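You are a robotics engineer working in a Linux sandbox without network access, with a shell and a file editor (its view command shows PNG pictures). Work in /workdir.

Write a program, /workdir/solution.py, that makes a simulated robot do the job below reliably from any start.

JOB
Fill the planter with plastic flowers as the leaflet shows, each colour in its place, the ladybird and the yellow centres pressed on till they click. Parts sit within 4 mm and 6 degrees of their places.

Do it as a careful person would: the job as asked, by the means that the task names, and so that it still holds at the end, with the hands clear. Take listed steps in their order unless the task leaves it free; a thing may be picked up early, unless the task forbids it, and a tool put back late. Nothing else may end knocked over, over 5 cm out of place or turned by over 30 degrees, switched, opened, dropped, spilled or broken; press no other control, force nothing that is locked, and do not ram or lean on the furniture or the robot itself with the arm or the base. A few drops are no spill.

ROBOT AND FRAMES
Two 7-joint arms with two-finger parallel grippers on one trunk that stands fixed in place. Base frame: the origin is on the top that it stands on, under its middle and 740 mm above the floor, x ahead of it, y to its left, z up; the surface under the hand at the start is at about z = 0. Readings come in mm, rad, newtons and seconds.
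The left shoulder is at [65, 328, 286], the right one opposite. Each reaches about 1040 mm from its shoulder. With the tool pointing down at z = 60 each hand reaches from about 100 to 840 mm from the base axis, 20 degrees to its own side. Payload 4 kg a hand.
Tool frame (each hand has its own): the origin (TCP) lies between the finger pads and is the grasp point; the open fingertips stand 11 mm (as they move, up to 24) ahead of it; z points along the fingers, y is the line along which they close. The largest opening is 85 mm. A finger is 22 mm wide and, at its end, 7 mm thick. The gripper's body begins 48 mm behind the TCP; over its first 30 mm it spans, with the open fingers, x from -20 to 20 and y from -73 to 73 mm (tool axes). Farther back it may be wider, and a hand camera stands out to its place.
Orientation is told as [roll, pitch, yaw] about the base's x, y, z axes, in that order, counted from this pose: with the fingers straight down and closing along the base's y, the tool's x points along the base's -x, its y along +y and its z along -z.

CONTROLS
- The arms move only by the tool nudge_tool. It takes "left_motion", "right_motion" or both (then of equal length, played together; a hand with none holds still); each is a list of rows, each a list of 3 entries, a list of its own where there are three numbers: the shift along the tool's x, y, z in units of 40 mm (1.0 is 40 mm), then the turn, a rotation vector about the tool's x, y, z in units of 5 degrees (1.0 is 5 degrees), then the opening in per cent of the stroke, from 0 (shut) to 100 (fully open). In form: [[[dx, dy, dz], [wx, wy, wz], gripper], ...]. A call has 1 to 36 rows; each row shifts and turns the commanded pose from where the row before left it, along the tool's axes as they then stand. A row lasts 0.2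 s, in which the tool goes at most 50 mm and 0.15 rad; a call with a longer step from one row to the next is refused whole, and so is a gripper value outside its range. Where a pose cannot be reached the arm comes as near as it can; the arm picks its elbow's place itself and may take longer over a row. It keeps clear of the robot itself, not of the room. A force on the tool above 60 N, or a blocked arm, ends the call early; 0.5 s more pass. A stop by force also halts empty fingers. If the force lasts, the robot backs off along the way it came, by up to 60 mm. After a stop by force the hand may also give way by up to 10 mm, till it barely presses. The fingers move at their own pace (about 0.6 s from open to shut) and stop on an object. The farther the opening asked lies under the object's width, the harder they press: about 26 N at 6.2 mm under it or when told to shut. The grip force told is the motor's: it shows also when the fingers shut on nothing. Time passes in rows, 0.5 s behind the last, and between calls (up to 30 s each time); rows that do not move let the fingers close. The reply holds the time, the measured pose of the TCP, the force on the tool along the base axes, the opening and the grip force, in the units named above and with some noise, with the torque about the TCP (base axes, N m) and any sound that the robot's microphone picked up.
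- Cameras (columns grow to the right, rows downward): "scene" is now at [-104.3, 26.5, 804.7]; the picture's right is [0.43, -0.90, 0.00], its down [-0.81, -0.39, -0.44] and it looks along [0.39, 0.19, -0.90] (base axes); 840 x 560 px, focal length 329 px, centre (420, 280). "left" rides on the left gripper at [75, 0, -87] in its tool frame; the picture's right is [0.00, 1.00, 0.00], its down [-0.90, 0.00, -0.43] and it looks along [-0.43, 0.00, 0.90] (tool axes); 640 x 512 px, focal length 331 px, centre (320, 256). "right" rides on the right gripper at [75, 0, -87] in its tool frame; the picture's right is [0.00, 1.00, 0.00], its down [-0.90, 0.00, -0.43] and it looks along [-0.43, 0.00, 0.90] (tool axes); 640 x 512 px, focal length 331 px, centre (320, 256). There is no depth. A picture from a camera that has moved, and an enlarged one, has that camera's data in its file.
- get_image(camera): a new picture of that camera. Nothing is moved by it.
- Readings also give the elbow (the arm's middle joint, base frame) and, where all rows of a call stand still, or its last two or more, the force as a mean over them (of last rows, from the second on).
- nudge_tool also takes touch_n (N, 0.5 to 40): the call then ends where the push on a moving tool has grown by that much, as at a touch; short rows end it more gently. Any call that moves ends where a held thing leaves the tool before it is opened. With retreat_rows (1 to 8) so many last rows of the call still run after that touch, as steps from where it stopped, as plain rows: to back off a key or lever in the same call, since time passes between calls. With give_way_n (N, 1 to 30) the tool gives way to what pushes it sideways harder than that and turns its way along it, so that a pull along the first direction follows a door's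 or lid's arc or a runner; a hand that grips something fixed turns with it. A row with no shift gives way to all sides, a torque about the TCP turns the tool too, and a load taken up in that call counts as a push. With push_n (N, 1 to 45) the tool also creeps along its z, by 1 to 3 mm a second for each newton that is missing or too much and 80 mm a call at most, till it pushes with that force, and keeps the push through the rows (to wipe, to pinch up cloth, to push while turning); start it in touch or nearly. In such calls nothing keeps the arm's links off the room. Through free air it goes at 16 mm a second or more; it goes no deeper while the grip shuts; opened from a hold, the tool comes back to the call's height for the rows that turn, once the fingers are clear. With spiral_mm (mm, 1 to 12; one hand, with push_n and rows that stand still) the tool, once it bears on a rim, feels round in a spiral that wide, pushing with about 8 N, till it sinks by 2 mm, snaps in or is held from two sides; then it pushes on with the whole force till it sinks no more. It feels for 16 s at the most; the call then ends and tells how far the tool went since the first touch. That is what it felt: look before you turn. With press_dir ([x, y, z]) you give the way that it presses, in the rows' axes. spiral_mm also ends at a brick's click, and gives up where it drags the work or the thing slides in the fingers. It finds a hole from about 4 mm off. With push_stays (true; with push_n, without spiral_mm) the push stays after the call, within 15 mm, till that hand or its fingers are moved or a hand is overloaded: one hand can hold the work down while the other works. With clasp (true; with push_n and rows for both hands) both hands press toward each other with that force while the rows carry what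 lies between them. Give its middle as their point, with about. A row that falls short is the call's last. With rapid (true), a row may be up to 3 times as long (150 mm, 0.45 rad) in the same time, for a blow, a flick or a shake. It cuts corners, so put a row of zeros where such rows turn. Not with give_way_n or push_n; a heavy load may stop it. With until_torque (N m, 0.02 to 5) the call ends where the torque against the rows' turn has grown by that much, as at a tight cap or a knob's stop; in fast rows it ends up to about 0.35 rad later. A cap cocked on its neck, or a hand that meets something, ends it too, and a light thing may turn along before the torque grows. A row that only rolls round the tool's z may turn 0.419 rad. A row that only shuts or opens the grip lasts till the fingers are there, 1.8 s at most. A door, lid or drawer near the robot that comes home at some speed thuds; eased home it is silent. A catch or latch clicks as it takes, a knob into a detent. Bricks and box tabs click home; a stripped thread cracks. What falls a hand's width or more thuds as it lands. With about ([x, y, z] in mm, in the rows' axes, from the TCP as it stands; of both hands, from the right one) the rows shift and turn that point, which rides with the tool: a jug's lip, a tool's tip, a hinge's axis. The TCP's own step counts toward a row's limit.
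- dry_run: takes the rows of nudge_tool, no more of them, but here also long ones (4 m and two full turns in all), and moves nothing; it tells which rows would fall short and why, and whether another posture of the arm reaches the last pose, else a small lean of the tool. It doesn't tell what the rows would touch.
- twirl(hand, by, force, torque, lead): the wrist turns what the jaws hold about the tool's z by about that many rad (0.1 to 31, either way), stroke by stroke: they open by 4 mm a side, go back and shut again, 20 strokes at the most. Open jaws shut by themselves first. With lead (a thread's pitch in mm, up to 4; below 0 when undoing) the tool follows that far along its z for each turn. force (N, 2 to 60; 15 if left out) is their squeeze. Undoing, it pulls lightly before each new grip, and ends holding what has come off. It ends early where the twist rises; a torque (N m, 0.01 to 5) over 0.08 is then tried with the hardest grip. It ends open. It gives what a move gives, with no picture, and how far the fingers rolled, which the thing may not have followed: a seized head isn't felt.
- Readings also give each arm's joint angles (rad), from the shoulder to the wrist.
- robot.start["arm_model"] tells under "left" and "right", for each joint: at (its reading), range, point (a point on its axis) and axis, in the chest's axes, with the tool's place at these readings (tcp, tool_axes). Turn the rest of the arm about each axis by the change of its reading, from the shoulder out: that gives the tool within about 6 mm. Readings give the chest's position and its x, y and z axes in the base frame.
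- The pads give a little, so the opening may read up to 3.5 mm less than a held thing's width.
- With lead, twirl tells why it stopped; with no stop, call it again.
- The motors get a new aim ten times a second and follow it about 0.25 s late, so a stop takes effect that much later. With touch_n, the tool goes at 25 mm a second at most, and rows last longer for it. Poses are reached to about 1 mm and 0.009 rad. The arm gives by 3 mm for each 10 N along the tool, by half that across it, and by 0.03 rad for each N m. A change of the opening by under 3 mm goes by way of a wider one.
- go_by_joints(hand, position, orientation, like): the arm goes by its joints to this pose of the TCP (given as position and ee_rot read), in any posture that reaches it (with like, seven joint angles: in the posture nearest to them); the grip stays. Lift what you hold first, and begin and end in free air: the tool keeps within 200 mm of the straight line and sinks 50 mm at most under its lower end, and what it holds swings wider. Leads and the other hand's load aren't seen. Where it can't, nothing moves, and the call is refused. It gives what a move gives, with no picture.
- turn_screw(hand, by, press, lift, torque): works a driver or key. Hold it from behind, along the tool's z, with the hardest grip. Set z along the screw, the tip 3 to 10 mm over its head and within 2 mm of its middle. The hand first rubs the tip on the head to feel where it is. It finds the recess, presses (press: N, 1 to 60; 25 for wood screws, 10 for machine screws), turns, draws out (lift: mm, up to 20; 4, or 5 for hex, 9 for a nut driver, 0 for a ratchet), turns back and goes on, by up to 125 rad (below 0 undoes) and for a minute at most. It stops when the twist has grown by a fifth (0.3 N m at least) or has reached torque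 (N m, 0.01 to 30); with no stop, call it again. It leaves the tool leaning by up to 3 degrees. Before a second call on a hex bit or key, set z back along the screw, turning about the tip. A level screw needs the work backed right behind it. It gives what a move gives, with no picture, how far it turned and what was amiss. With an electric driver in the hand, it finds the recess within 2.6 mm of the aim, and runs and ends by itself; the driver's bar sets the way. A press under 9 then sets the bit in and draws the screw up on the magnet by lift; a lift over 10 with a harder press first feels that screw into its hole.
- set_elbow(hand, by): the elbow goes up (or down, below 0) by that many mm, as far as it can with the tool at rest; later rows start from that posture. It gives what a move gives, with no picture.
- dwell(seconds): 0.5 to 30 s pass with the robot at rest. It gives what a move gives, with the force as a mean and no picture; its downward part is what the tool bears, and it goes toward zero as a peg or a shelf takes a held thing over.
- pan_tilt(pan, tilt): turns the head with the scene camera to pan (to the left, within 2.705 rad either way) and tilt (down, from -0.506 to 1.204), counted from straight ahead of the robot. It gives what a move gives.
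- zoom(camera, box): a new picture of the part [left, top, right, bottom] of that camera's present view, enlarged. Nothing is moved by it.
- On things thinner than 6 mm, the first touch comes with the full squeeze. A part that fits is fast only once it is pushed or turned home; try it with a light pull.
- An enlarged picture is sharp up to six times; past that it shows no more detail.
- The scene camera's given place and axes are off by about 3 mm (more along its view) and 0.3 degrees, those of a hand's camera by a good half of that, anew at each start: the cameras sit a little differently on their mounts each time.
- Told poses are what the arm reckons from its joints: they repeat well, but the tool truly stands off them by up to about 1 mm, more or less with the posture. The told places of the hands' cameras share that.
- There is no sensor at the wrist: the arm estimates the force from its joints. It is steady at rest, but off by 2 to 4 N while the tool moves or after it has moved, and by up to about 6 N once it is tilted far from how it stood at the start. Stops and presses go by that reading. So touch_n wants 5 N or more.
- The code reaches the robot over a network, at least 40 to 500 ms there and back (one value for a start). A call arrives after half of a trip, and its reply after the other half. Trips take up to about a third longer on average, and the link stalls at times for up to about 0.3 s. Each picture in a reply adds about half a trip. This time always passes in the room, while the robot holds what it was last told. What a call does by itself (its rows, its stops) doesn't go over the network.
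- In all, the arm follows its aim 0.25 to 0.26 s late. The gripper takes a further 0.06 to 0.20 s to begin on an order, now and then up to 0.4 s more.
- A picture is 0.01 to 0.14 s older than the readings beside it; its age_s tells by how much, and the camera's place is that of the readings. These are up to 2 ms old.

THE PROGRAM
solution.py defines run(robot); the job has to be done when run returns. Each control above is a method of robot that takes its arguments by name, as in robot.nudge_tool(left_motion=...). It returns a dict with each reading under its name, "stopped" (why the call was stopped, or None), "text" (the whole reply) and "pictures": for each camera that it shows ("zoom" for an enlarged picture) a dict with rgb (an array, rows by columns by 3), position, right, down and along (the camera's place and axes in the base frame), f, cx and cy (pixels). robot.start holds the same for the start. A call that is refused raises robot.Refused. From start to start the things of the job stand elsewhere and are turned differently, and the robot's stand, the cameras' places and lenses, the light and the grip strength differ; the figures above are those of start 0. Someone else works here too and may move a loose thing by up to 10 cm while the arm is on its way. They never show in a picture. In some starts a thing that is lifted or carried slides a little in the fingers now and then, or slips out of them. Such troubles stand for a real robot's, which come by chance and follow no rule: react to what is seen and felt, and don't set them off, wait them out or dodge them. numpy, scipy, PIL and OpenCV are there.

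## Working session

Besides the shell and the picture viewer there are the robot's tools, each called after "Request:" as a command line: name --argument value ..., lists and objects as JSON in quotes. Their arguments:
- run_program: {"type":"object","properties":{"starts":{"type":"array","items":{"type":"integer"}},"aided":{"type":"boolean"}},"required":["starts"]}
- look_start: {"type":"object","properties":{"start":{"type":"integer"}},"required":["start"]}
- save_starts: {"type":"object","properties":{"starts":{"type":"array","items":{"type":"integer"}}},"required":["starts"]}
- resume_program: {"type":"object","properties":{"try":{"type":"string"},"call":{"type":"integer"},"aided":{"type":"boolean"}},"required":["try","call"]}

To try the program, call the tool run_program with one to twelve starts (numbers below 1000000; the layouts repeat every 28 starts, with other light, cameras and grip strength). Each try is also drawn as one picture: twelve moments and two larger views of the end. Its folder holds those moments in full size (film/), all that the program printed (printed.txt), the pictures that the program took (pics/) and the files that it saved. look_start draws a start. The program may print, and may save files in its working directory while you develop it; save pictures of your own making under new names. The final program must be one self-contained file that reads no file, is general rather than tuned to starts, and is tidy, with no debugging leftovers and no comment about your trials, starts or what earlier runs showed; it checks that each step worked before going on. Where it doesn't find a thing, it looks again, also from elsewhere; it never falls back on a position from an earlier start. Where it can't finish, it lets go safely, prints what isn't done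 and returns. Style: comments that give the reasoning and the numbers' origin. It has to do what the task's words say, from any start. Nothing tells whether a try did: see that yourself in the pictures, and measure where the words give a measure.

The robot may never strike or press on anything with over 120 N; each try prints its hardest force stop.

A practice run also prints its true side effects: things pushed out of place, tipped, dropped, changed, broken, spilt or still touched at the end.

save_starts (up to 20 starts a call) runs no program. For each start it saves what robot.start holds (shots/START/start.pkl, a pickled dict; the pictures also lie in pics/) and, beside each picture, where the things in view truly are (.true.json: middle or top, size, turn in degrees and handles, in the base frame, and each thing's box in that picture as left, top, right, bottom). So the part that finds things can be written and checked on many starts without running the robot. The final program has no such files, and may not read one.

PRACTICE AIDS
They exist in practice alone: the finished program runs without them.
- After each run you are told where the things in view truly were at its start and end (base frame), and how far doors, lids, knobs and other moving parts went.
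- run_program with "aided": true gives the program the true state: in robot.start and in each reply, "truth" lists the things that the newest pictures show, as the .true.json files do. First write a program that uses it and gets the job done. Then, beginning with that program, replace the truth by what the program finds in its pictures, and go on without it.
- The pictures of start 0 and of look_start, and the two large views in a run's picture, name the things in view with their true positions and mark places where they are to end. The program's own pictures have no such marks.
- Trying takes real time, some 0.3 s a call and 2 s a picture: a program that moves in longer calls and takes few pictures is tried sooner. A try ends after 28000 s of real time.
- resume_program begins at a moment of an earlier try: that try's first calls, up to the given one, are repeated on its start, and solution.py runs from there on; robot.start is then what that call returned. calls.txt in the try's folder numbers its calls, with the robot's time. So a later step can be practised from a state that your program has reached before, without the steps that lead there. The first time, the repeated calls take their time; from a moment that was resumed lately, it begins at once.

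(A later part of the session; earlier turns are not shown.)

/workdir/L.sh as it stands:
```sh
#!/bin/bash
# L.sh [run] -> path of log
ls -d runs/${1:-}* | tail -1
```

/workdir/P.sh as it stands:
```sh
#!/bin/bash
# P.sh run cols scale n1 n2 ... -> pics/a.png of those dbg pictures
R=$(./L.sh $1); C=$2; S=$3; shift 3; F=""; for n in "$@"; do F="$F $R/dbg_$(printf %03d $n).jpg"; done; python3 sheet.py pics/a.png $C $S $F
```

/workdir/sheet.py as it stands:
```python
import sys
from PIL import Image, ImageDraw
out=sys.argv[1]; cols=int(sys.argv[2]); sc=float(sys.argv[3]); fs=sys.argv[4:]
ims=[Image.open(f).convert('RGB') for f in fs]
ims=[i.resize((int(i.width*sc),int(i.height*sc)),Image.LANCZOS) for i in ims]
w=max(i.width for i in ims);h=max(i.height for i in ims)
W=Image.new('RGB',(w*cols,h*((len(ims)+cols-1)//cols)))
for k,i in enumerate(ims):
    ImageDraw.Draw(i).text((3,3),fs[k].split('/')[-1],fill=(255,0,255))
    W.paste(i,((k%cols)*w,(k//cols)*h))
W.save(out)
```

```bash
cd /workdir && cat src/i_plan.py src/e_arm.py
```

```text
# ---------------------------------------------------------------- choosing grips

GAP = 9.0  # the fingers open this much wider than the part
PAD, FINGER = 11.0, 7.5  # half a finger's width, and its thickness
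PALM = 26.0  # half the palm's width, plus a stem tip's radius and as much to spare
CROWDING = {0: np.inf, 2: 12.0, 6: 4.0, 12: 1.0, 20: 0.0}  # cost of each clearance
DETOUR = 14.0  # cost of setting a part down on the way to its seat
HOPELESS = 250.0  # a cost that only repeated failures add up to
LEANS = np.radians([0, 5, -5, 10, -10, 15, -15, 20, -20, 26, -26, 34, -34, 40, -40])
# To right a fallen part the hand leans further, until its body or its camera nears the table.
STEEP_LEANS = np.radians([0, 15, -15, 30, -30, -40, 45, -48, 52, -55, 60, 67])

OVER_FLOWERS = 182.0  # a part at this height clears the finished flowers

Hold = namedtuple("Hold", "arm tool width")


def is_upright(pose):
    return tilt_of(pose) < 0.1


def grips_on(part):
    """Tool poses and widths that grip the part as it lies, closing on a level line."""
    kind, pose = part.kind, part.pose
    handles = [carry(pose, handle) for handle in kind.handles[:1 if is_upright(pose) else None]]
    if math.sin(tilt_of(pose)) < 0.1:
        yaws = [bearing(pose[:3, :3] @ heading(spin)) for spin in kind.spins]
    else:
        yaws = bearing(pose[:3, 2]) + np.array([0, math.pi])
    for points, yaw in itertools.product(handles, yaws):
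        across = points @ heading(yaw + math.pi / 2)
        corner = sum(points[np.abs(across - end) < 0.3].mean(axis=0)
                     for end in (across.min(), across.max())) / 2
        spare, below = (2, 14) if is_upright(pose) else (1.2, 7)
        corner[2] = max(kind.bottom(pose) + spare, corner[2] - below)
        for lean in LEANS if is_upright(pose) else STEEP_LEANS:
            # The more a pad leans, the nearer its lowest corner comes to the part's middle.
            axes, side = tool_axes(yaw, lean), math.copysign(1, lean)
            offset = max(PAD * (1 - abs(lean) / (math.pi / 4)), -3)
            if kind is COLLAR and is_upright(pose) and abs(lean) > 0.2:
                # Held further up the pads' edge, it lets its stem pass the palm at less lean.
                passing = PALM + PAD + 1 - (TALL.height - STEM_STEP - 2) * abs(math.sin(lean))
                offset = max(offset, passing / math.cos(lean))
            on_tool = [-side * PAD, 0, fingertips(np.ptp(across))]
            yield (pose_of(corner + side * offset * heading(yaw) - axes @ on_tool, axes),
                   np.ptp(across))


def lean_of(tool):
    return math.pi - tilt_of(tool)


def reluctance(failed, arm, tool):
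    """The cost of trying again much as in the holds that failed."""
    same_arm = [hold.tool for hold in failed if hold.arm is arm]
    return len(same_arm) ** 2 + misgiving(sum(turned_alike(pose, tool) for pose in same_arm))


class Planner:
    """Weighs the ways to bring a part to one seat, as the table is now."""

    def __init__(self, arms, table, seat, part):
        self.arms, self.table, self.seat = arms, table, seat
        self.maps = table.heights([part] + [other for other in table.seats
                                            if other.hole == seat.hole and seat.filled])
        self.seat_maps = table.heights([part] + [other for other in table.seats
                                                 if other.hole == seat.hole])
        self.weighed = {}

    @staticmethod
    def strain(arm, tool, width, maps, rise):
        """Cost of working at this pose; the arm must be able to go straight up from it."""
        leeway = min(arm.leeway(shifted(tool, UP * z)) for z in (-3, rise))
        if leeway < 0:
            return np.inf
        room = clearance(maps, carry(tool, hand_points(round(width + GAP))))
        twist = arm.polar(tool)[3] / WRIST_TURN
        return CROWDING[room] + max(3 - leeway / 3, 0) + 0.4 * twist ** 2 + arm.dread(tool)

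    def passes_stem(self, tool):
        """Whether the tip of the seat's stem stays short of the palm or beside it."""
        seat = self.seat
        tip = carry(inverse(tool) @ self.table.planter @ seat.place, UP * seat.depth)
        return seat.kind is not COLLAR or abs(tip[0]) > PALM - 1

    def viewpoint(self, arm, tool):
        """For a tool pose at the seat, the pose from which the camera sees the seat's entry
        past the held part; None if the arm has no room for that."""
        seat, planter = self.seat, self.table.planter
        if seat.kind not in ON_STEMS:
            backs = (shifted(tool, UP * seat.depth - back * tool[:3, 2]) for back in (45, 35))
            return next(filter(arm.reaches, backs), None)
        # Rays that slope by less than 0.4 to the fingers pass any part. The best one crosses
        # the row a little off the vertical: no green lies behind the tip, and an error in
        # height hardly shows as a shift.
        tool = shifted(tool, UP * (OVER_FLOWERS - seat.place[2, 3]))
        rays = block([-0.26, -0.08, 0.1], [-0.25, 0, 0.25], [1]) @ tool[:3, :3].T
        rays /= -rays[:, 2:]
        along, across, _ = np.abs(rays @ planter[:3, :3]).T
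        to_tip = carry(planter @ seat.place, UP * seat.depth) - (tool @ CAMERA_ON_TOOL)[:3, 3]
        for ray in rays[np.argsort(np.hypot(along, across - 0.3))]:
            there = shifted(tool, to_tip + ray * to_tip[2])
            if arm.reaches(there) and intrusion(self.maps[6], carry(there, hand_points(50))) < -12:
                return there
        return None

    def at_seat(self, arm, grip, width):
        """The cost of seating a part that is held so, and its best turn about its axis."""
        seat, options = self.seat, []
        rise = OVER_FLOWERS - seat.place[2, 3] + 10
        for yaw in seat.kind.alike() if arm.calibrated or seat.attempts > 3 else []:
            tool = self.table.planter @ seat.place @ upright([0, 0, 0], yaw) @ inverse(grip)
            if lean_of(tool) < 0.82 and self.passes_stem(tool):
                # Seen along the row, the stems would hide one another.
                along = abs(tool[:3, 0] @ self.table.planter[:3, 0])
                cost = self.strain(arm, tool, width, self.seat_maps, rise)
                cost += 2 * along ** 4 + 12 * lean_of(tool) + reluctance(seat.failed, arm, tool)
                options.append((cost, yaw, tool))
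        best = np.inf, 0.0
        for cost, yaw, tool in sorted(options, key=lambda option: option[0]):
            there = self.viewpoint(arm, tool) if cost < best[0] else None
            if there is not None:
                best = min(best, (cost + max(3 - arm.leeway(there) / 3, 0), yaw))
        return best

    def onward(self, hold, part):
        """The cost of what follows a grip: seating the part, or setting it down once more."""
        grip = inverse(hold.tool) @ part.pose
        detour = DETOUR + 12 * (lean_of(grip) + 0.45 * (part.kind is COLLAR))
        if is_upright(part.pose):  # a detour that has not helped is not worth repeating
            detour += DETOUR * np.clip(self.seat.attempts - 1, 0, 3)
        else:
            detour += 20 + 20 * lean_of(grip)
            if part.kind not in STEMS:  # leaning the other way rights it by up to 0.9 rad more
                return detour + DETOUR * (lean_of(grip) - 0.9 > part.kind.tipping)
        key = (hold.arm, round(norm(grip[:3, 3]) / 5),
               *grip[:3, 0 if part.kind.folds else 2:3].round(2).ravel())
        if key not in self.weighed:
            self.weighed[key] = self.at_seat(hold.arm, grip, hold.width)[0]
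        return min(self.weighed[key], detour)

    def best_hold(self, part):
        """The cheapest way to pick the part up, and its cost."""
        options = []
        for arm, (tool, width) in itertools.product(self.arms, grips_on(part)):
            cost = self.strain(arm, tool, width, self.maps, 70) + 4 * lean_of(tool)
            cost += 0.8 if arm.parked else 0.1 * abs(arm.polar(tool)[3] - arm.polar(arm.pose)[3])
            cost += reluctance(part.failed, arm, tool)
            options.append((cost, Hold(arm, tool, width)))
        best, least = None, np.inf
        for cost, hold in sorted(options, key=lambda option: option[0]):
            if cost < least and cost + self.onward(hold, part) < least:
                best, least = hold, cost + self.onward(hold, part)
        return best, least

    def best_shove(self, part):
        """How to free the part with the shut fingers, from beside it or else from on top of it.
        Returns the arm, the tool's first pose, the shift and whether the fingers are on top."""
        corners = carry(part.pose, part.kind.corners)
        top = np.array([*part.middle()[:2], corners[:, 2].max()])
        corners[:, 2] = corners[:, 2].min() + 3
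        starts = [(shifted(tool, -side * (width / 2 + FINGER + GAP / 2) * tool[:3, 1]),
                   [bearing(side * tool[:3, 1])], False)
                  for tool, width in grips_on(part) for side in (-1, 1)]
        for yaw, lean in itertools.product(np.arange(24) * math.pi / 12, LEANS[:9]):
            axes, tip = tool_axes(yaw, lean), [-np.sign(lean) * PAD / 2, 0, fingertips(0)]
            starts.append((pose_of(top - axes @ tip, axes), CLOCK, True))
        shoves = {}  # the cheapest of each length and rough direction
        for arm, (tool, angles, on_top) in itertools.product(self.arms, starts):
            first = self.strain(arm, tool, -GAP, self.maps, 70) + 10 * (lean_of(tool) + on_top)
            for angle, length in itertools.product(angles, (30, 55) if first < np.inf else ()):
                shift, key = length * heading(angle), (length, round(2 * angle))
                cost = first + self.strain(arm, shifted(tool, shift), -GAP, self.maps, 70)
                if cost < shoves.get(key, [np.inf])[0] and all(
                        intrusion(self.maps[2], corners + shift * k) < 0 for k in (0.33, 0.67, 1)):
                    shoves[key] = cost, arm, tool, shift, on_top
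        if not shoves:
            raise Setback("it lies where the fingers cannot get at it")

        def total(shove):
            cost, _, _, shift, _ = shove
            _, onward = self.best_hold(Part(part.kind, part.colour, shifted(part.pose, shift)))
            return cost + min(onward, HOPELESS) - norm(shift) / 40

        return min(shoves.values(), key=total)[1:]

    def free_places(self, arm):
        """Some bare places well ahead of the robot, near the planter and the hand."""
        table = self.table
        room = cv2.distanceTransform((self.maps[20] == 0).astype(np.uint8), cv2.DIST_L2, 5) * CELL
        places = table.places(90)
        places = places[(pick(room, cells_of(places)) > 25) & (places[:, 0] > 170)]
        costs = (np.linalg.norm(places - table.planter[:3, 3], axis=1)
                 + 0.5 * np.linalg.norm(places - arm.pose[:3, 3], axis=1)
                 - 4 * np.minimum(pick(room, cells_of(places)), 60))
        chosen = []
        for place in places[np.argsort(costs)]:
            if all(norm(place - other) > 90 for other in chosen):
                chosen.append(place)
        return chosen[:10]

    def best_rest(self, arm):
        """Where and how to set down what the arm holds, so that it is easiest to go on from.
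        Returns the tool's pose and the pose in which the part should come to rest."""
        kind, axis = arm.part.kind, arm.grip[:3, 2]
        righting = math.atan2(axis[0], -axis[2])  # the lean at which the part is upright
        hand, places = hand_points(round(arm.width + GAP)), self.free_places(arm)
        options = []
        for lean in [righting] if abs(righting) < 0.7 else STEEP_LEANS:
            tilt = abs(wrap(righting - lean))
            tool = pose_of([0, 0, 0], tool_axes(0, lean))
            held = tool @ arm.grip
            height = max(-kind.bottom(held), 2 - carry(tool, hand)[:, 2].min())
            tool[:3, 3] = -kind.middle(held) * [1, 1, 0] + UP * height
            # It ends upright, on its side or, from 100 degrees on, on its rounded top.
            quarters = (tilt + 0.07 > kind.tipping) + (tilt > 1.75 and kind not in STEMS)
            settling = quarters * math.pi / 2 - tilt
            axes = turn(settling * heading(bearing(held[:3, 2]) + math.pi / 2)) @ held[:3, :3]
            drop = height + kind.bottom(held) + (kind.height / 2 + 40 * quarters) * abs(settling)
            for (rank, place), yaw in itertools.product(enumerate(places), CLOCK):
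                there = upright(place, yaw)
                cost = self.strain(arm, there @ tool, arm.width, self.maps, 70)
                options.append((cost + 0.4 * rank + 0.3 * drop + 4 * tilt + 30 * quarters,
                                there @ tool, there @ kind.resting(axes, np.zeros(3))))
        best, least = None, np.inf
        for cost, tool, rest in sorted(options, key=lambda option: option[0])[:40]:
            if cost + 2 + 6 * (kind is COLLAR) < least:
                cost += min(self.best_hold(Part(kind, arm.part.colour, rest))[1], HOPELESS)
                if cost < least:
                    best, least = (tool, rest), cost
        if best is None:
            raise Setback("there is nowhere to set it down")
        return best


# ---------------------------------------------------------------- the robot

STROKE = 85.0
TOUCH = 7.0  # N; the force reading wanders by up to 4 N on the move
CAMERA_ON_TOOL = pose_of([75.0, 0.0, -87.2], np.array([[0, 1, 0], [-0.9026, 0, -0.4305],
                                                        [-0.4305, 0, 0.9026]]).T)
WRIST_TURN = 2.85  # the last joint ends at 3.05 rad either way
# The robot keeps its arms apart. Within about 12 mm, dry_run stops where these balls on the hand
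# (x, y, z, radius) would touch the other arm's links.
HAND_BALLS = np.array([[0, 0, 10, 31], [0, 50, -55, 32], [0, -50, -55, 32], [0, 0, -100, 59],
                       [75, 0, -123, 36], [50, 0, -160, 36], [50, 0, -200, 36]]
                      + [[0, 0, z, 47] for z in range(-140, -330, -30)], float)
LINK_RADIUS = 48.0


def fingertips(opening):
    """How far the fingertips stand ahead of the TCP, as felt on the table."""
    return float(np.interp(opening, [19, 35, 51, 68, 85], [24.4, 23.4, 21.2, 17.2, 11.4]))


def finger_boxes(opening):
    """Pads, finger backs, links and palm, as ranges along the tool's x, y and z."""
    tip, half = fingertips(opening), opening / 2
    knuckles = 64 + 9 * opening / STROKE
    boxes = [((-20, 20), (-knuckles, knuckles), (-75, -48))]
    for side in (-1, 1):
        for x, inner, outer, back, front in [(11, 0, 7.5, 38, 0), (8, 7, 14, 45, 16),
                                             (20, 1, 16, 70, 37), (14, 14, 33, 70, 43)]:
            boxes.append(((-x, x), (side * (half + inner), side * (half + outer)),
                          (tip - back, tip - front)))
    return boxes


@functools.lru_cache(maxsize=None)
def hand_points(opening):
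    """Points over the faces that the hand can turn down: fingers, body, camera, wrist."""
    boxes = finger_boxes(opening) + [((-38, 38), (-42, 42), (-90, -75)),
                                     ((58, 102), (-20, 20), (-130, -72)),
                                     ((0, 102), (-48, 48), (-220, -130))]
    faces = [lathe([(48, z) for z in range(-360, -129, 23)], sides=20),
             lathe([(57, -130), (57, -110), (57, -90), (48, -90)], sides=48)]
    for box in boxes:
        spacing = 6 if box[2][1] > -100 else 14
        xs, ys, zs = (np.linspace(a, b, int(abs(b - a) / spacing) + 2) for a, b in box)
        faces += [block(xs, ys, zs[-1:]), block(xs[[0, -1]], ys, zs)]
    return np.vstack(faces)


class Camera:
    """Takes whole pictures, and enlarged ones of a place in the room."""

    def __init__(self, robot, name):
        self.robot, self.name, self.mount = robot, name, np.zeros(6)
        self.lens = View(robot.start["pictures"][name])

    def develop(self, picture):
        return View(picture, self.mount)

    def whole(self):
        view = self.develop(self.robot.get_image(camera=self.name)["pictures"][self.name])
        self.lens.told = view.told
        return view

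    def enlarged(self, points, margin):
        self.lens.remount(self.mount)
        points = np.reshape(points, (-1, 3))
        pixels, size = self.lens.project(points), self.lens.size
        extent = np.ptp(pixels, axis=0) + 2 * margin * self.lens.scale(points.mean(axis=0))
        half = size / 2 * np.clip((extent / size).max(), 1 / 6, 1)  # sharp up to six times
        middle = np.clip((pixels.min(axis=0) + pixels.max(axis=0)) / 2, half, size - half)
        box = [int(round(edge)) for edge in (*(middle - half), *(middle + half))]
        return self.develop(self.robot.zoom(camera=self.name, box=box)["pictures"]["zoom"])


class Arm(Camera):
    """An arm with its gripper and hand camera. It is kept elbow up, in an upright plane
    through its base, so that only the hand ever comes near the things on the table."""

    def __init__(self, robot, name):
        super().__init__(robot, name)
        start = robot.start
        model = start["arm_model"][name]
        chest = pose_of(start["chest position"], np.array(start["chest axes"]).T)
        joints, tcp = carry(chest, model["point"]), carry(chest, model["tcp"])
        self.shoulder = np.array([*joints[0, :2], joints[1, 2]])
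        self.upper, self.fore = norm(joints[3] - joints[1]), norm(joints[5] - joints[3])
        self.hand = norm(tcp - joints[5])
        self.sense = math.copysign(1, model["axis"][0][2])  # the two arms are mirrored
        self.bends = model["range"][3][1] - 0.04, model["range"][5][1] - 0.1
        self.opening, self.calibrated, self.parked = STROKE, False, False
        self.part = self.grip = None  # what it holds, and its pose in the tool's frame
        self.neighbour = None  # points along the other arm, when that is parked
        self.balked = []  # poses that it set out for and did not get to
        self.sounds = ""
        self.note(start)
        self.aim = self.pose  # rows count from the commanded pose, which is not told

    def note(self, reply):
        angles = Rotation.from_euler("xyz", reply[f"{self.name}_ee_rot"])
        self.pose = pose_of(reply[f"{self.name}_position"], angles.as_matrix() @ FINGERS_DOWN)
        self.width = reply[f"{self.name}_grip_width"]
        self.elbow = np.array(reply[f"{self.name}_elbow"])
        self.stopped = reply["stopped"]
        self.sounds += f" {reply.get('heard') or ''}".rstrip()
        log_reply(self, reply)  #DBG

    def develop(self, picture):
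        view = View(picture, self.mount)
        view.tool = view.told @ inverse(CAMERA_ON_TOOL)
        palm, *fingers = (block(*box) for box in finger_boxes(self.width))
        view.hide([palm - UP * 6, *fingers], view.tool)  # the palm's near edge is bevelled
        return view

    def enlarged(self, points, margin):
        self.lens.told = self.pose @ CAMERA_ON_TOOL
        return super().enlarged(points, margin)

    def polar(self, tool):
        """The wrist's azimuth and radius about the base, the TCP's height, the tool's turn
        from 'camera outward', and its lean."""
        wrist = tool[:3, 3] - self.hand * tool[:3, 2] - self.shoulder
        yaw = bearing(tool[:3, 1]) - math.pi / 2
        return np.array([bearing(wrist), norm(wrist[:2]), tool[2, 3],
                         wrap(yaw - bearing(wrist) - math.pi), math.atan2(tool[2, 0], -tool[2, 2])])

    def from_polar(self, azimuth, radius, z, twist, lean):
        axes = tool_axes(azimuth + twist + math.pi, lean)
        x, y, _ = self.shoulder + radius * heading(azimuth) + self.hand * axes[:, 2]
        return pose_of([x, y, z], axes)

    def radii(self, z, lean):
        """The wrist's least and greatest radius with the TCP at this height."""
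        rise = z + self.hand * math.cos(lean) - self.shoulder[2]
        spans = [self.upper ** 2 + self.fore ** 2 + 2 * self.upper * self.fore * math.cos(bend)
                 for bend in (self.bends[0], 0.3)]
        near, far = (math.sqrt(max(span - rise ** 2, 0)) for span in spans)
        return max(near, 140.0), far  # at 120 mm the hand meets the arm's own base

    def posture(self, tool):
        """The elbow-up joint angles for the pose."""
        azimuth, radius, z, _, lean = self.polar(tool)
        rise = z + self.hand * math.cos(lean) - self.shoulder[2]
        elbow = math.acos(np.clip((radius ** 2 + rise ** 2 - self.upper ** 2 - self.fore ** 2)
                                  / (2 * self.upper * self.fore), -1, 1))
        shoulder = math.atan2(radius, rise) - math.atan2(self.fore * math.sin(elbow),
                                                         self.upper + self.fore * math.cos(elbow))
        wrist = (turn(UP * azimuth) @ turn([0, shoulder + elbow, 0])).T @ tool[:3, :3]
        return [self.sense * azimuth, shoulder, 0.0, elbow,
                -self.sense * math.atan2(wrist[1, 2], wrist[0, 2]), tilt_of(wrist),
                self.sense * math.atan2(wrist[2, 1], wrist[2, 0])]

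    def spine(self):
        """Points along its base, across its shoulder joint and up its upper arm."""
        across = 30 * heading(self.polar(self.pose)[0] + math.pi / 2)
        ends = self.shoulder * [1, 1, 0], self.shoulder + across, self.shoulder - across, self.elbow
        return np.vstack([np.linspace(self.shoulder, end, 16) for end in ends])

    def berth(self, tool):
        """How much further than it must the hand is from the other arm, at best."""
        if self.neighbour is None:
            return np.inf
        gaps = cdist(carry(tool, HAND_BALLS[:, :3]), self.neighbour) - HAND_BALLS[:, 3:]
        return gaps.min() - LINK_RADIUS + 8

    def dread(self, tool):
        """The cost of heading again for where it did not get to."""
        return misgiving(sum(norm((pose - tool)[:3, 3]) < 70 and turned_alike(pose, tool)
                             for pose in self.balked))

    def leeway(self, tool):
        """By about how many mm the pose is within the joints' ranges, off the wrist's dead
        centre and clear of the other arm; below 0 if it is not."""
        azimuth, radius, z, twist, lean = self.polar(tool)
        near, far = self.radii(z, lean)
        room = min(radius - near, far - radius,
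                   self.hand * min(WRIST_TURN - abs(twist), 2.6 - abs(azimuth)))
        if room < 0:
            return room
        swivel, bend, roll = self.posture(tool)[4:]
        spare = min(2.0 - abs(swivel), bend - 0.2, self.bends[1] - bend, WRIST_TURN - abs(roll))
        return min(room, self.hand * spare, self.berth(tool) / 2.5)

    def reaches(self, tool):
        return self.leeway(tool) >= 0

    def play(self, rows, **options):
        grip = 100 * self.opening / STROKE
        rows = [[(shift / 40).tolist(), (np.degrees(twist) / 5).tolist(), grip]
                for shift, twist in rows]
        self.note(self.robot.nudge_tool(**{f"{self.name}_motion": rows}, **options))

    def rest(self, rows=1, **options):
        self.play([(np.zeros(3), np.zeros(3))] * rows, **options)

    def set_opening(self, opening):
        self.opening = float(np.clip(opening, 0, STROKE))
        self.rest()

    def slide(self, target, step=30.0, **options):
        """Goes straight to the pose, at most `step` mm a row. False if it was stopped."""
        start, shift = self.aim, target[:3, 3] - self.aim[:3, 3]
        twist = turn_vector(start[:3, :3].T @ target[:3, :3])
        count = min(math.ceil(max(norm(shift) / step, norm(twist) / 0.12, 1)), 36)
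        self.play([((start[:3, :3] @ turn(twist * k / count)).T @ shift / count, twist / count)
                   for k in range(count)], **options)
        done = 1.0
        if self.stopped:
            done = (self.pose[:3, 3] - start[:3, 3]) @ shift / max(shift @ shift, 1e-6)
        self.aim = pose_of(start[:3, 3] + done * shift,
                           start[:3, :3] @ turn(twist * np.clip(done, 0, 1)))
        return not self.stopped

    def move(self, target, step=30.0):
        """A straight move through free air. A press leaves the commanded pose deeper than
        the tool, so the move after it falls short and is made up for."""
        if self.slide(target, step) and norm(self.pose[:3, 3] - target[:3, 3]) > 2:
            self.aim = pose_of(self.pose[:3, 3], self.aim[:3, :3])
            self.slide(target, step)
        self.check_arrival(target)

    def check_arrival(self, target):
        if self.stopped or norm(self.pose[:3, 3] - target[:3, 3]) > 5:
            self.aim, reason = self.pose, self.stopped or "it fell short"
            if not self.stopped and self.berth(self.pose) < 30:  # held off by the other arm
                away = heading(bearing(self.pose[:3, 3] - self.neighbour[0]))
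                self.slide(shifted(self.aim, 20 * (away + UP)), 5.0, touch_n=TOUCH)
            raise Setback(f"the {self.name} arm did not arrive ({reason})")

    def settle(self, target, point):
        """Moves, then corrects until `point` (tool frame) is level within 0.5 mm of its aim.
        The joints stick in steps as small as that, so each correction includes a bob."""
        self.move(target, 15.0)
        for _ in range(4):
            error = (carry(target, point) - carry(self.pose, point)) * [1, 1, 0]
            if norm(error) < 0.5:
                break
            self.slide(shifted(self.aim, 0.6 * error + UP * 5))
            self.slide(shifted(self.aim, UP * -5), 2.5)

    def swing(self, target):
        """Goes to the pose by the joints. False if the robot refuses."""
        angles = Rotation.from_matrix(target[:3, :3] @ FINGERS_DOWN).as_euler("xyz")
        try:
            self.note(self.robot.go_by_joints(hand=self.name, position=target[:3, 3].tolist(),
                                              orientation=angles.tolist(),
                                              like=[float(q) for q in self.posture(target)]))
        except self.robot.Refused:
            log('SWING REFUSED')  #DBG
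            return False
        self.aim = target
        self.check_arrival(target)
        return True

    def has_dropped(self):
        """The thinnest thing that it carries is a stem of 9 mm."""
        return self.part is not None and self.width < 4
```

```bash
cd /workdir && grep -v '^  \. ' runs/032_start9/log.txt | awk '/===== green tall stem of flower 3 1 /,/===== green tall stem of flower 3 4 /' | cut -c1-150 | head -50; grep -n '^#[0-9]* scan tall\|^#[0-9]* scan short' runs/032_start9/log.txt | head -8
```

```text
===== green tall stem of flower 3 1 cpu 47 real 293
#76 sight tall stem [ 499.43 -354.47    5.94] yaw 0.0 tilt 0.0 share 0.58
#77 scan short stem [ 486.42 -361.6     6.01] yaw 0.0 tilt 0.0 share 0.55
#78 scan lost tall stem [ 483.23 -363.16   47.  ] yaw 0.0 tilt 0.0 share 0.00
PRINT The green tall stem of flower 3: it is no longer where it was seen. [1]
===== green tall stem of flower 3 2 cpu 50 real 303
#79 scan tall stem [ 496.84 -358.35    5.88] yaw 0.0 tilt 0.0 share 1.00
#80 sight tall stem [ 499.41 -354.16    5.88] yaw 0.0 tilt 0.0 share 0.61
#81 scan lost tall stem [ 481.19 -353.19   47.  ] yaw 0.0 tilt 0.0 share 0.00
PRINT The green tall stem of flower 3: it is no longer where it was seen. [2]
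===== green tall stem of flower 3 3 cpu 53 real 318
   fallen [(np.float64(1.38), 90, 0), (np.float64(1.34), 93, -1), (np.float64(1.27), 90, 0), (np.float64(1.2), 101, 15)] overlap 0.78
#82 scan lost tall stem [ 517.58 -371.23    6.  ] yaw -30.7 tilt 90.0 share 0.60
   fallen [(np.float64(1.43), 90, 0), (np.float64(1.29), 94, -3), (np.float64(1.29), 0, 38), (np.float64(1.28), 90, 0)] overlap 0.81
#83 scan lost tall stem [ 518.64 -374.22    6.  ] yaw -33.8 tilt 90.0 share 0.62
#84 examine tall stem [ 578.46 -414.28    6.  ] yaw 0.0 tilt 0.0 share 0.00
#85 examine tall stem [ 578.46 -414.28    6.  ] yaw 0.0 tilt 0.0 share 0.00
   fallen [(np.float64(1.42), 90, 0), (np.float64(1.3), 51, 1), (np.float64(1.29), 0, 38), (np.float64(1.28), 73, 45)] overlap 0.77
#86 scan lost tall stem [ 488.98 -340.74    6.  ] yaw 123.3 tilt 90.0 share 0.66
PRINT The green tall stem of flower 3: it is no longer where it was seen. [3]
===== green tall stem of flower 3 4 cpu 65 real 351
8:#1 scan tall stem [ 497.21 -358.3     5.96] yaw 0.0 tilt 0.0 share 1.00
9:#2 scan short stem [ 496.96 -266.08    5.94] yaw 0.0 tilt 0.0 share 1.00
10:#3 scan tall stem [ 497.18 -312.24    5.91] yaw 0.0 tilt 0.0 share 1.00
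11:#4 scan tall stem [ 497.41 -450.63    5.91] yaw 0.0 tilt 0.0 share 1.00
12:#5 scan short stem [ 497.25 -404.46    5.88] yaw 0.0 tilt 0.0 share 1.00
267:#77 scan short stem [ 486.42 -361.6     6.01] yaw 0.0 tilt 0.0 share 0.55
274:#79 scan tall stem [ 496.84 -358.35    5.88] yaw 0.0 tilt 0.0 share 1.00
327:#92 scan short stem [ 474.21 -320.52    6.18] yaw 0.0 tilt 0.0 share 0.49
```

```bash
cd /workdir && ./P.sh 032_start9 3 0.7 76 77 79 80 82 84; cat src/d_find.py
```

```text
# ---------------------------------------------------------------- finding things

def locate(view, mask, pieces, pose, span, yaws=(0.0,), grain=1.5, above=-np.inf):
    """Tries level shifts (up to `span`) and turns, for the pose at which the mask is set
    just inside the body's outline and not outside. Returns that pose and its score."""
    mask = cv2.GaussianBlur(mask.astype(np.float32), (0, 0),
                            max(0.4 * grain * view.scale(pose[:3, 3]), 0.5))
    steps = np.arange(-int(span / grain), int(span / grain) + 1) * grain
    shifts = block(steps, steps, [0])
    best, best_score = pose, -1.0
    for yaw in yaws:
        trial = pose_of(pose[:3, 3], turn(UP * yaw) @ pose[:3, :3])
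        points, normals = outline(view, pieces, trial, 1.5 * grain)
        keep = points[:, 2] > above
        if keep.sum() < 4:
            continue
        points = carry(trial, points[keep])
        inward = normals[keep] * -grain * view.scale(points.mean(axis=0))
        pixels = view.project(points + shifts[:, None])
        scores = (pick(mask, pixels + inward) - pick(mask, pixels - inward)).mean(axis=1)
        scores -= 0.03 * np.linalg.norm(shifts, axis=1) / span  # a tie goes to the nearer
        if scores.max() > best_score:
            best, best_score = shifted(trial, shifts[scores.argmax()]), float(scores.max())
    return best, best_score


def filled_share(view, pieces, pose, colour):
    """How much of the body's area in the picture has the colour."""
    area = (view.cover(pieces, pose) > 0) & (view.hidden == 0)
    return float(view.colour(colour)[area].mean()) if area.any() else 0.0


def refine(views, kind, colour, pose, doubt, **options):
    """`fit` for a part. A stem is too thin to learn its colours from a rough guess."""
    return fit(views, kind.pieces, pose, np.array(doubt) * ([1] * 5 + [kind.folds > 1]),
               "greenish" if kind in STEMS else None, pale=colour == "white", **options)


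def sunk(kind):
    """The height on an upright part below which it may be hidden in a hole."""
    return RACK_TOP if kind in STEMS else -np.inf


def spot(view, kind, colour, guess, span):
    """Looks for an upright part near the guess. Returns its pose and a trust from 0 to 1."""
    yaws = np.arange(0, 2 * math.pi / kind.folds, 0.105) if kind.folds > 1 else np.zeros(1)
    colour = kind.tint(colour)
    pose, score = locate(view, view.colour(colour), kind.pieces, guess, span, yaws - yaws.mean(),
                         above=sunk(kind))
    # Against a background of much the same hue, the guess itself may be the better start.
    fits = []
    for start in [pose, guess] if score > 0.2 else [guess]:
        if not fits or fits[0][1] < 0.8:
            fits.append(refine([view], kind, colour, start, [3, 3, 0.5, 0, 0, 0.1], above=sunk(kind)))
    pose, share = max(fits, key=lambda result: result[1])
    # Glare can whiten more than half of a glossy part.
    if filled_share(view, kind.pieces, pose, colour) < (0.45 if colour == "white" else 0.2):
        return pose, 0.0
    if kind is LADYBIRD:
        pose, match = face_ladybird(view, pose)
        share *= match > 0.3
    return pose, share


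class Stencil:
    """Slides a part's silhouette over a coarse copy of a colour mask, near a guessed place.
    What is hidden counts neither for nor against a match."""

    def __init__(self, view, mask, kind, guess):
        self.view, self.kind = view, kind
        self.cell = max((0.6 + kind.size / 30) * view.scale(guess), 1.0)
        self.votes = cv2.resize(2.0 * mask - (view.hidden == 0), None, fx=1 / self.cell,
                                fy=1 / self.cell, interpolation=cv2.INTER_AREA).astype(np.float32)
        cells = np.indices(self.votes.shape)[::-1].transpose(1, 2, 0)
        away = np.linalg.norm(cells * self.cell - view.project(guess), axis=2) / view.scale(guess)
        self.far = away > max(kind.size, 40)

    def match(self, pose):
        """The best score for the part turned as in this pose, and the pixel of its middle."""
        pieces = [self.view.project(carry(pose, piece)) / self.cell for piece in self.kind.pieces]
        corner = np.vstack(pieces).min(axis=0)
        stencil = np.zeros((np.ptp(np.vstack(pieces), axis=0)[::-1] + 2).astype(int), np.float32)
        for piece in pieces:
            cv2.fillConvexPoly(stencil, cv2.convexHull(np.int32((piece - corner) * 8)), 1, shift=3)
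        anchor = self.view.project(self.kind.middle(pose)) / self.cell - corner
        scores = cv2.filter2D(self.votes, -1, stencil, anchor=tuple(int(a) for a in anchor),
                              borderType=cv2.BORDER_CONSTANT)
        _, score, _, place = cv2.minMaxLoc(scores - 1e6 * self.far)
        return score, (place + anchor % 1 + 0.5) * self.cell - 0.5


def way_up(view, kind, pose):
    """Evidence (-1 to 1) for this way up: a cap that lies upside down shows its dark bore."""
    def brightness(points):
        return np.median(pick(view.rgb.sum(axis=2), view.project(carry(pose, points))))

    if kind in SNAPS and pose[2, 2] < -0.7:
        bore, face = lathe([(1.5, 0), (2.5, 0)]), lathe([(6, 0), (7.5, 0)])
        return 1.0 if brightness(bore) < 0.75 * brightness(face) else -1.0
    return 0.0


def spot_fallen(views, kind, colour, guess, floor):
    """Looks for a part that may lie any way up, near this point. All the ways are ranked by
    their silhouettes, and the best are fitted. `floor` tells the height under a point."""
    tint = kind.tint(colour)
    masks = [view.colour(tint) for view in views]
    stencils = [Stencil(view, mask, kind, guess) for view, mask in zip(views, masks)]

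    def placed(axes, middle):
        pose = kind.resting(axes, np.array([*middle[:2], floor(middle)]))
        scores, pixels = zip(*(stencil.match(pose) for stencil in stencils))
        levels = np.arange(170.0) if len(views) > 1 else kind.middle(pose)[2:]
        rays = [view.on_level(pixel, levels[:, None]) for view, pixel in zip(views, pixels)]
        crossing = np.linalg.norm(rays[0] - rays[-1], axis=1).argmin()
        return sum(scores), axes, np.mean(rays, axis=0)[crossing]

    def overlap(pose):
        shares = []
        for view, mask in zip(views, masks):
            area = view.cover(kind.pieces, pose)
            near = mask & view.cover(kind.pieces, pose, 10)
            either = max(np.count_nonzero(area & (view.hidden == 0) | near), 0.7 * area.sum(), 1)
            shares.append(np.count_nonzero(area & mask) / either)
        return (max(shares) + np.mean(shares)) / 2

    def rate(pose, share, penalty):
        penalty -= 0.2 * np.mean([way_up(view, kind, pose) for view in views])
        results.append((share + overlap(pose) - penalty, pose, share))

    rolls = np.arange(0, 2 * math.pi / kind.folds - 0.1, 0.31) if kind.folds > 1 else [0.0]
    results = []
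    for tilt in np.radians([0, 50, 70, 90, 110, 130] if kind in STEMS else [0, 35, 90, 145, 180]):
        yaws = np.arange(0, 6.2, 0.07 if kind in STEMS else 0.35) if math.sin(tilt) > 0.1 else [0.0]
        ranked = sorted((placed(turn(UP * yaw) @ turn([0, tilt, 0]) @ turn(UP * roll), guess)
                         for yaw in yaws for roll in rolls), key=lambda way: -way[0])
        reverse = [way for way in ranked if way[1][:, 2] @ ranked[0][1][:, 2] < -0.5]
        for _, axes, middle in ranked[:1] + reverse[:1]:
            score, _, middle = placed(axes, middle)
            if score <= 0:
                continue
            if abs(math.sin(2 * tilt)) < 0.1:
                rest = kind.resting(axes, np.array([*middle[:2], floor(middle)]))
                rest, _ = fit(views, kind.pieces, rest, [4, 4, 0, 0, 0, 0.2], tint, 6.0)
                rate(*refine(views, kind, colour, rest, [2, 2, 0.05, 0, 0, 0.1], reach=3.0), 0.0)
            # Lying on or against something is less likely, and has more freedom to fit.
            pose = pose_of(middle - axes[:, 2] * kind.height / 2, axes)
            pose, share = refine(views, kind, colour, pose, [4, 4, 4, 0.15, 0.15, 0.2],
                                 reach=6.0, axes=axes, pivot=UP * kind.height / 2)
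            rate(pose, share, 0.15 + min(0.06 * abs(kind.bottom(pose) - floor(middle)), 0.3))
    if not results:
        return upright(guess), 0.0
    _, pose, share = max(results, key=lambda result: result[0])
    log('   fallen', sorted([(round(r[0], 2), round(np.degrees(tilt_of(r[1]))), round(kind.bottom(r[1]))) for r in results])[::-1][:4], 'overlap %.2f' % overlap(pose))  #DBG
    return pose, share * (overlap(pose) > 0.5)


def face_ladybird(view, pose):
    """Turns the pose to where the black markings match, and says how well they do."""
    angles = np.radians(np.arange(360))
    rings = np.array([[r * heading(a) for a in angles] for r in np.arange(2.5, 8.6, 0.5)])
    pattern = np.any([np.linalg.norm(rings - r * heading(math.radians(a)), axis=2) < size
                      for r, a, size in MARKINGS], axis=0).astype(float)
    pixels = view.project(carry(pose, rings + UP * 12.5))
    dull = -sample(view.rgb[..., 0] - view.rgb[..., 1], pixels)
    dull = np.maximum(dull, np.median(dull) * 0.7)  # so that shading on the red doesn't count
    pattern, dull = pattern - pattern.mean(), dull - dull.mean()
    matches = [(np.roll(pattern, k, axis=1) * dull).sum() for k in range(360)]
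    return (pose @ upright([0, 0, 0], angles[np.argmax(matches)]),
            max(matches) / (norm(pattern) * norm(dull) + 1e-6))


def spot_dark(view, pieces, guess, span):
    """The place of a hole or of the peg, both dark on the pale planter; None if not there."""
    blue = view.rgb[..., 2]
    around = pick(blue, view.project(guess + lathe([(14, 0), (20, 0)])))
    dark = (blue < 0.62 * np.median(around)) & (view.colour("greenish") == 0)
    pose, score = locate(view, dark, pieces, upright(guess), span, grain=1.0)
    if score < 0.45:
        return None
    pose, share = fit([view], pieces, pose, [2, 2, 0, 0, 0, 0], reach=1.5, spacing=0.5)
    return pose[:3, 3] if share > 0.7 else None


def planter_through(marks, places):
    """The planter's pose that brings its own points `marks` nearest to these places."""
    a, b = np.array(marks) @ [1, 1j, 0], np.array(places) @ [1, 1j, 0]
    yaw = float(np.angle(np.vdot(a - a.mean(), b - b.mean())))
    origin = b.mean() - a.mean() * np.exp(1j * yaw)
    return upright([origin.real, origin.imag, 0], yaw)


def planter_blue(view):
    """The blue mask with the marbling's white streaks closed."""
    scale = view.f / (view.eye[2] - PLANTER_TOP)
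    return cv2.morphologyEx(view.colour("blue"), cv2.MORPH_CLOSE, disc(7 * scale))


def planter_guesses(view):
    """Rough poses of the blue patches that are about as large as the planter."""
    guesses = []
    for pixels in blobs(planter_blue(view), 400):
        points = view.on_level(pixels, 0.75 * PLANTER_TOP)[:, :2].astype(np.float32)
        (x, y), (a, b), angle = cv2.minAreaRect(points)
        misfit = abs(max(a, b) - 315) + 2 * abs(min(a, b) - 80)
        if misfit < 160:
            guesses.append((misfit, upright([x, y, 0], math.radians(angle + 90 * (a < b)))))
    return [pose for _, pose in sorted(guesses, key=lambda guess: guess[0])]


def planter_by_holes(view, guess):
    """The row of holes lies off the middle, which tells the planter's ends apart."""
    guess, _ = locate(view, planter_blue(view), PLANTER, guess, 75, np.arange(-5, 6) * 0.02, 3)
    for yaw in (0, math.pi):
        pose = guess @ upright([0, 0, 0], yaw)
        found = [(hole, spot_dark(view, HOLE, carry(pose, hole), 8)) for hole in HOLES]
        found = [pair for pair in found if pair[1] is not None]
        if len(found) >= 3:
            return planter_through(*zip(*found))
    return None


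def standing_stems(view):
    """Rough places of stems that stand in the rack: upright green lines that begin at its top."""
    green = cv2.GaussianBlur(view.colour("green").astype(np.float32), (0, 0), 0.6)
    feet = view.on_level(np.argwhere(green > 0.5)[:, ::-1], RACK_TOP) * [1, 1, 0]
    feet = np.unique(np.round(feet[np.hypot(*feet[:, :2].T) < 1100] / 1.5), axis=0) * 1.5
    near = (view.eye - feet) * [1, 1, 0]
    near /= np.linalg.norm(near, axis=1, keepdims=True) + 1e-6
    side = np.cross(near, UP)

    def greenness(offset, heights):
        lines = (feet + offset)[:, None] + np.outer(heights, UP)
        return pick(green, view.project(lines)).mean(axis=1)

    shaft = np.arange(RACK_TOP, 95, 4)
    scores = (greenness(0, shaft) - 0.5 * greenness(near * 9, [RACK_TOP, RACK_TOP - 4])
              - 0.4 * (greenness(side * 10, shaft) + greenness(side * -10, shaft)))
    places = []
    while len(scores) and scores.max() > 0.55:
        places.append(feet[scores.argmax()] + UP * RACK_FLOOR)
        scores[np.linalg.norm(feet - places[-1], axis=1) < 30] = 0
    return places


def spot_stem(view, place):
    """Kind, pose and trust of the stem that stands near this place."""
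    pose, _ = spot(view, SHORT, "green", upright(place), 12)
    beyond = carry(pose, np.outer(np.arange(SHORT.height + 10, TALL.height - 5), UP))
    kind = TALL if pick(view.colour("green"), view.project(beyond)).mean() > 0.5 else SHORT
    return (kind, *spot(view, kind, "green", pose, 12))


def read_leaflet(view):
    """Finds the row of five yellow centres in the leaflet's view from above. Returns the
    leaflet's pose and the petals' colours from the ladybird's end on, or None."""
    dots = [view.on_level(pixels.mean(axis=0), DOT_HEIGHT)
            for pixels in blobs(view.colour("yellow"), 8)]
    dots = np.array(dots[:120]).reshape(-1, 3)
    for first, last in itertools.permutations(dots, 2):
        row = np.linspace(first, last, 5)
        yaw = bearing(last - first) + math.pi / 2
        if (abs(norm(last - first) - 4 * DOT_PITCH) > 6 or heading(yaw) @ (first - view.eye) < 0
                or np.linalg.norm(row[:, None] - dots, axis=2).min(axis=1).max() > 1.5):
            continue
        pose = upright(row[2] * [1, 1, 0], yaw)
        board = pose[:3, :3] @ turn([0, LEAFLET_LEAN - math.pi / 2, 0])
        petals = view.project(row[:, None] + lathe([(6, 0), (7.5, 0)]) @ board.T)
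        votes = np.array([pick(view.colour(name), petals).mean(axis=1) for name in HEAD_COLOURS])
        flowers, chosen = linear_sum_assignment(-votes.T)
        if np.sort(votes[chosen, flowers])[1] < 0.15:  # four sure colours settle the fifth
            continue
        return pose, [HEAD_COLOURS[k] for k in chosen]
    return None
```

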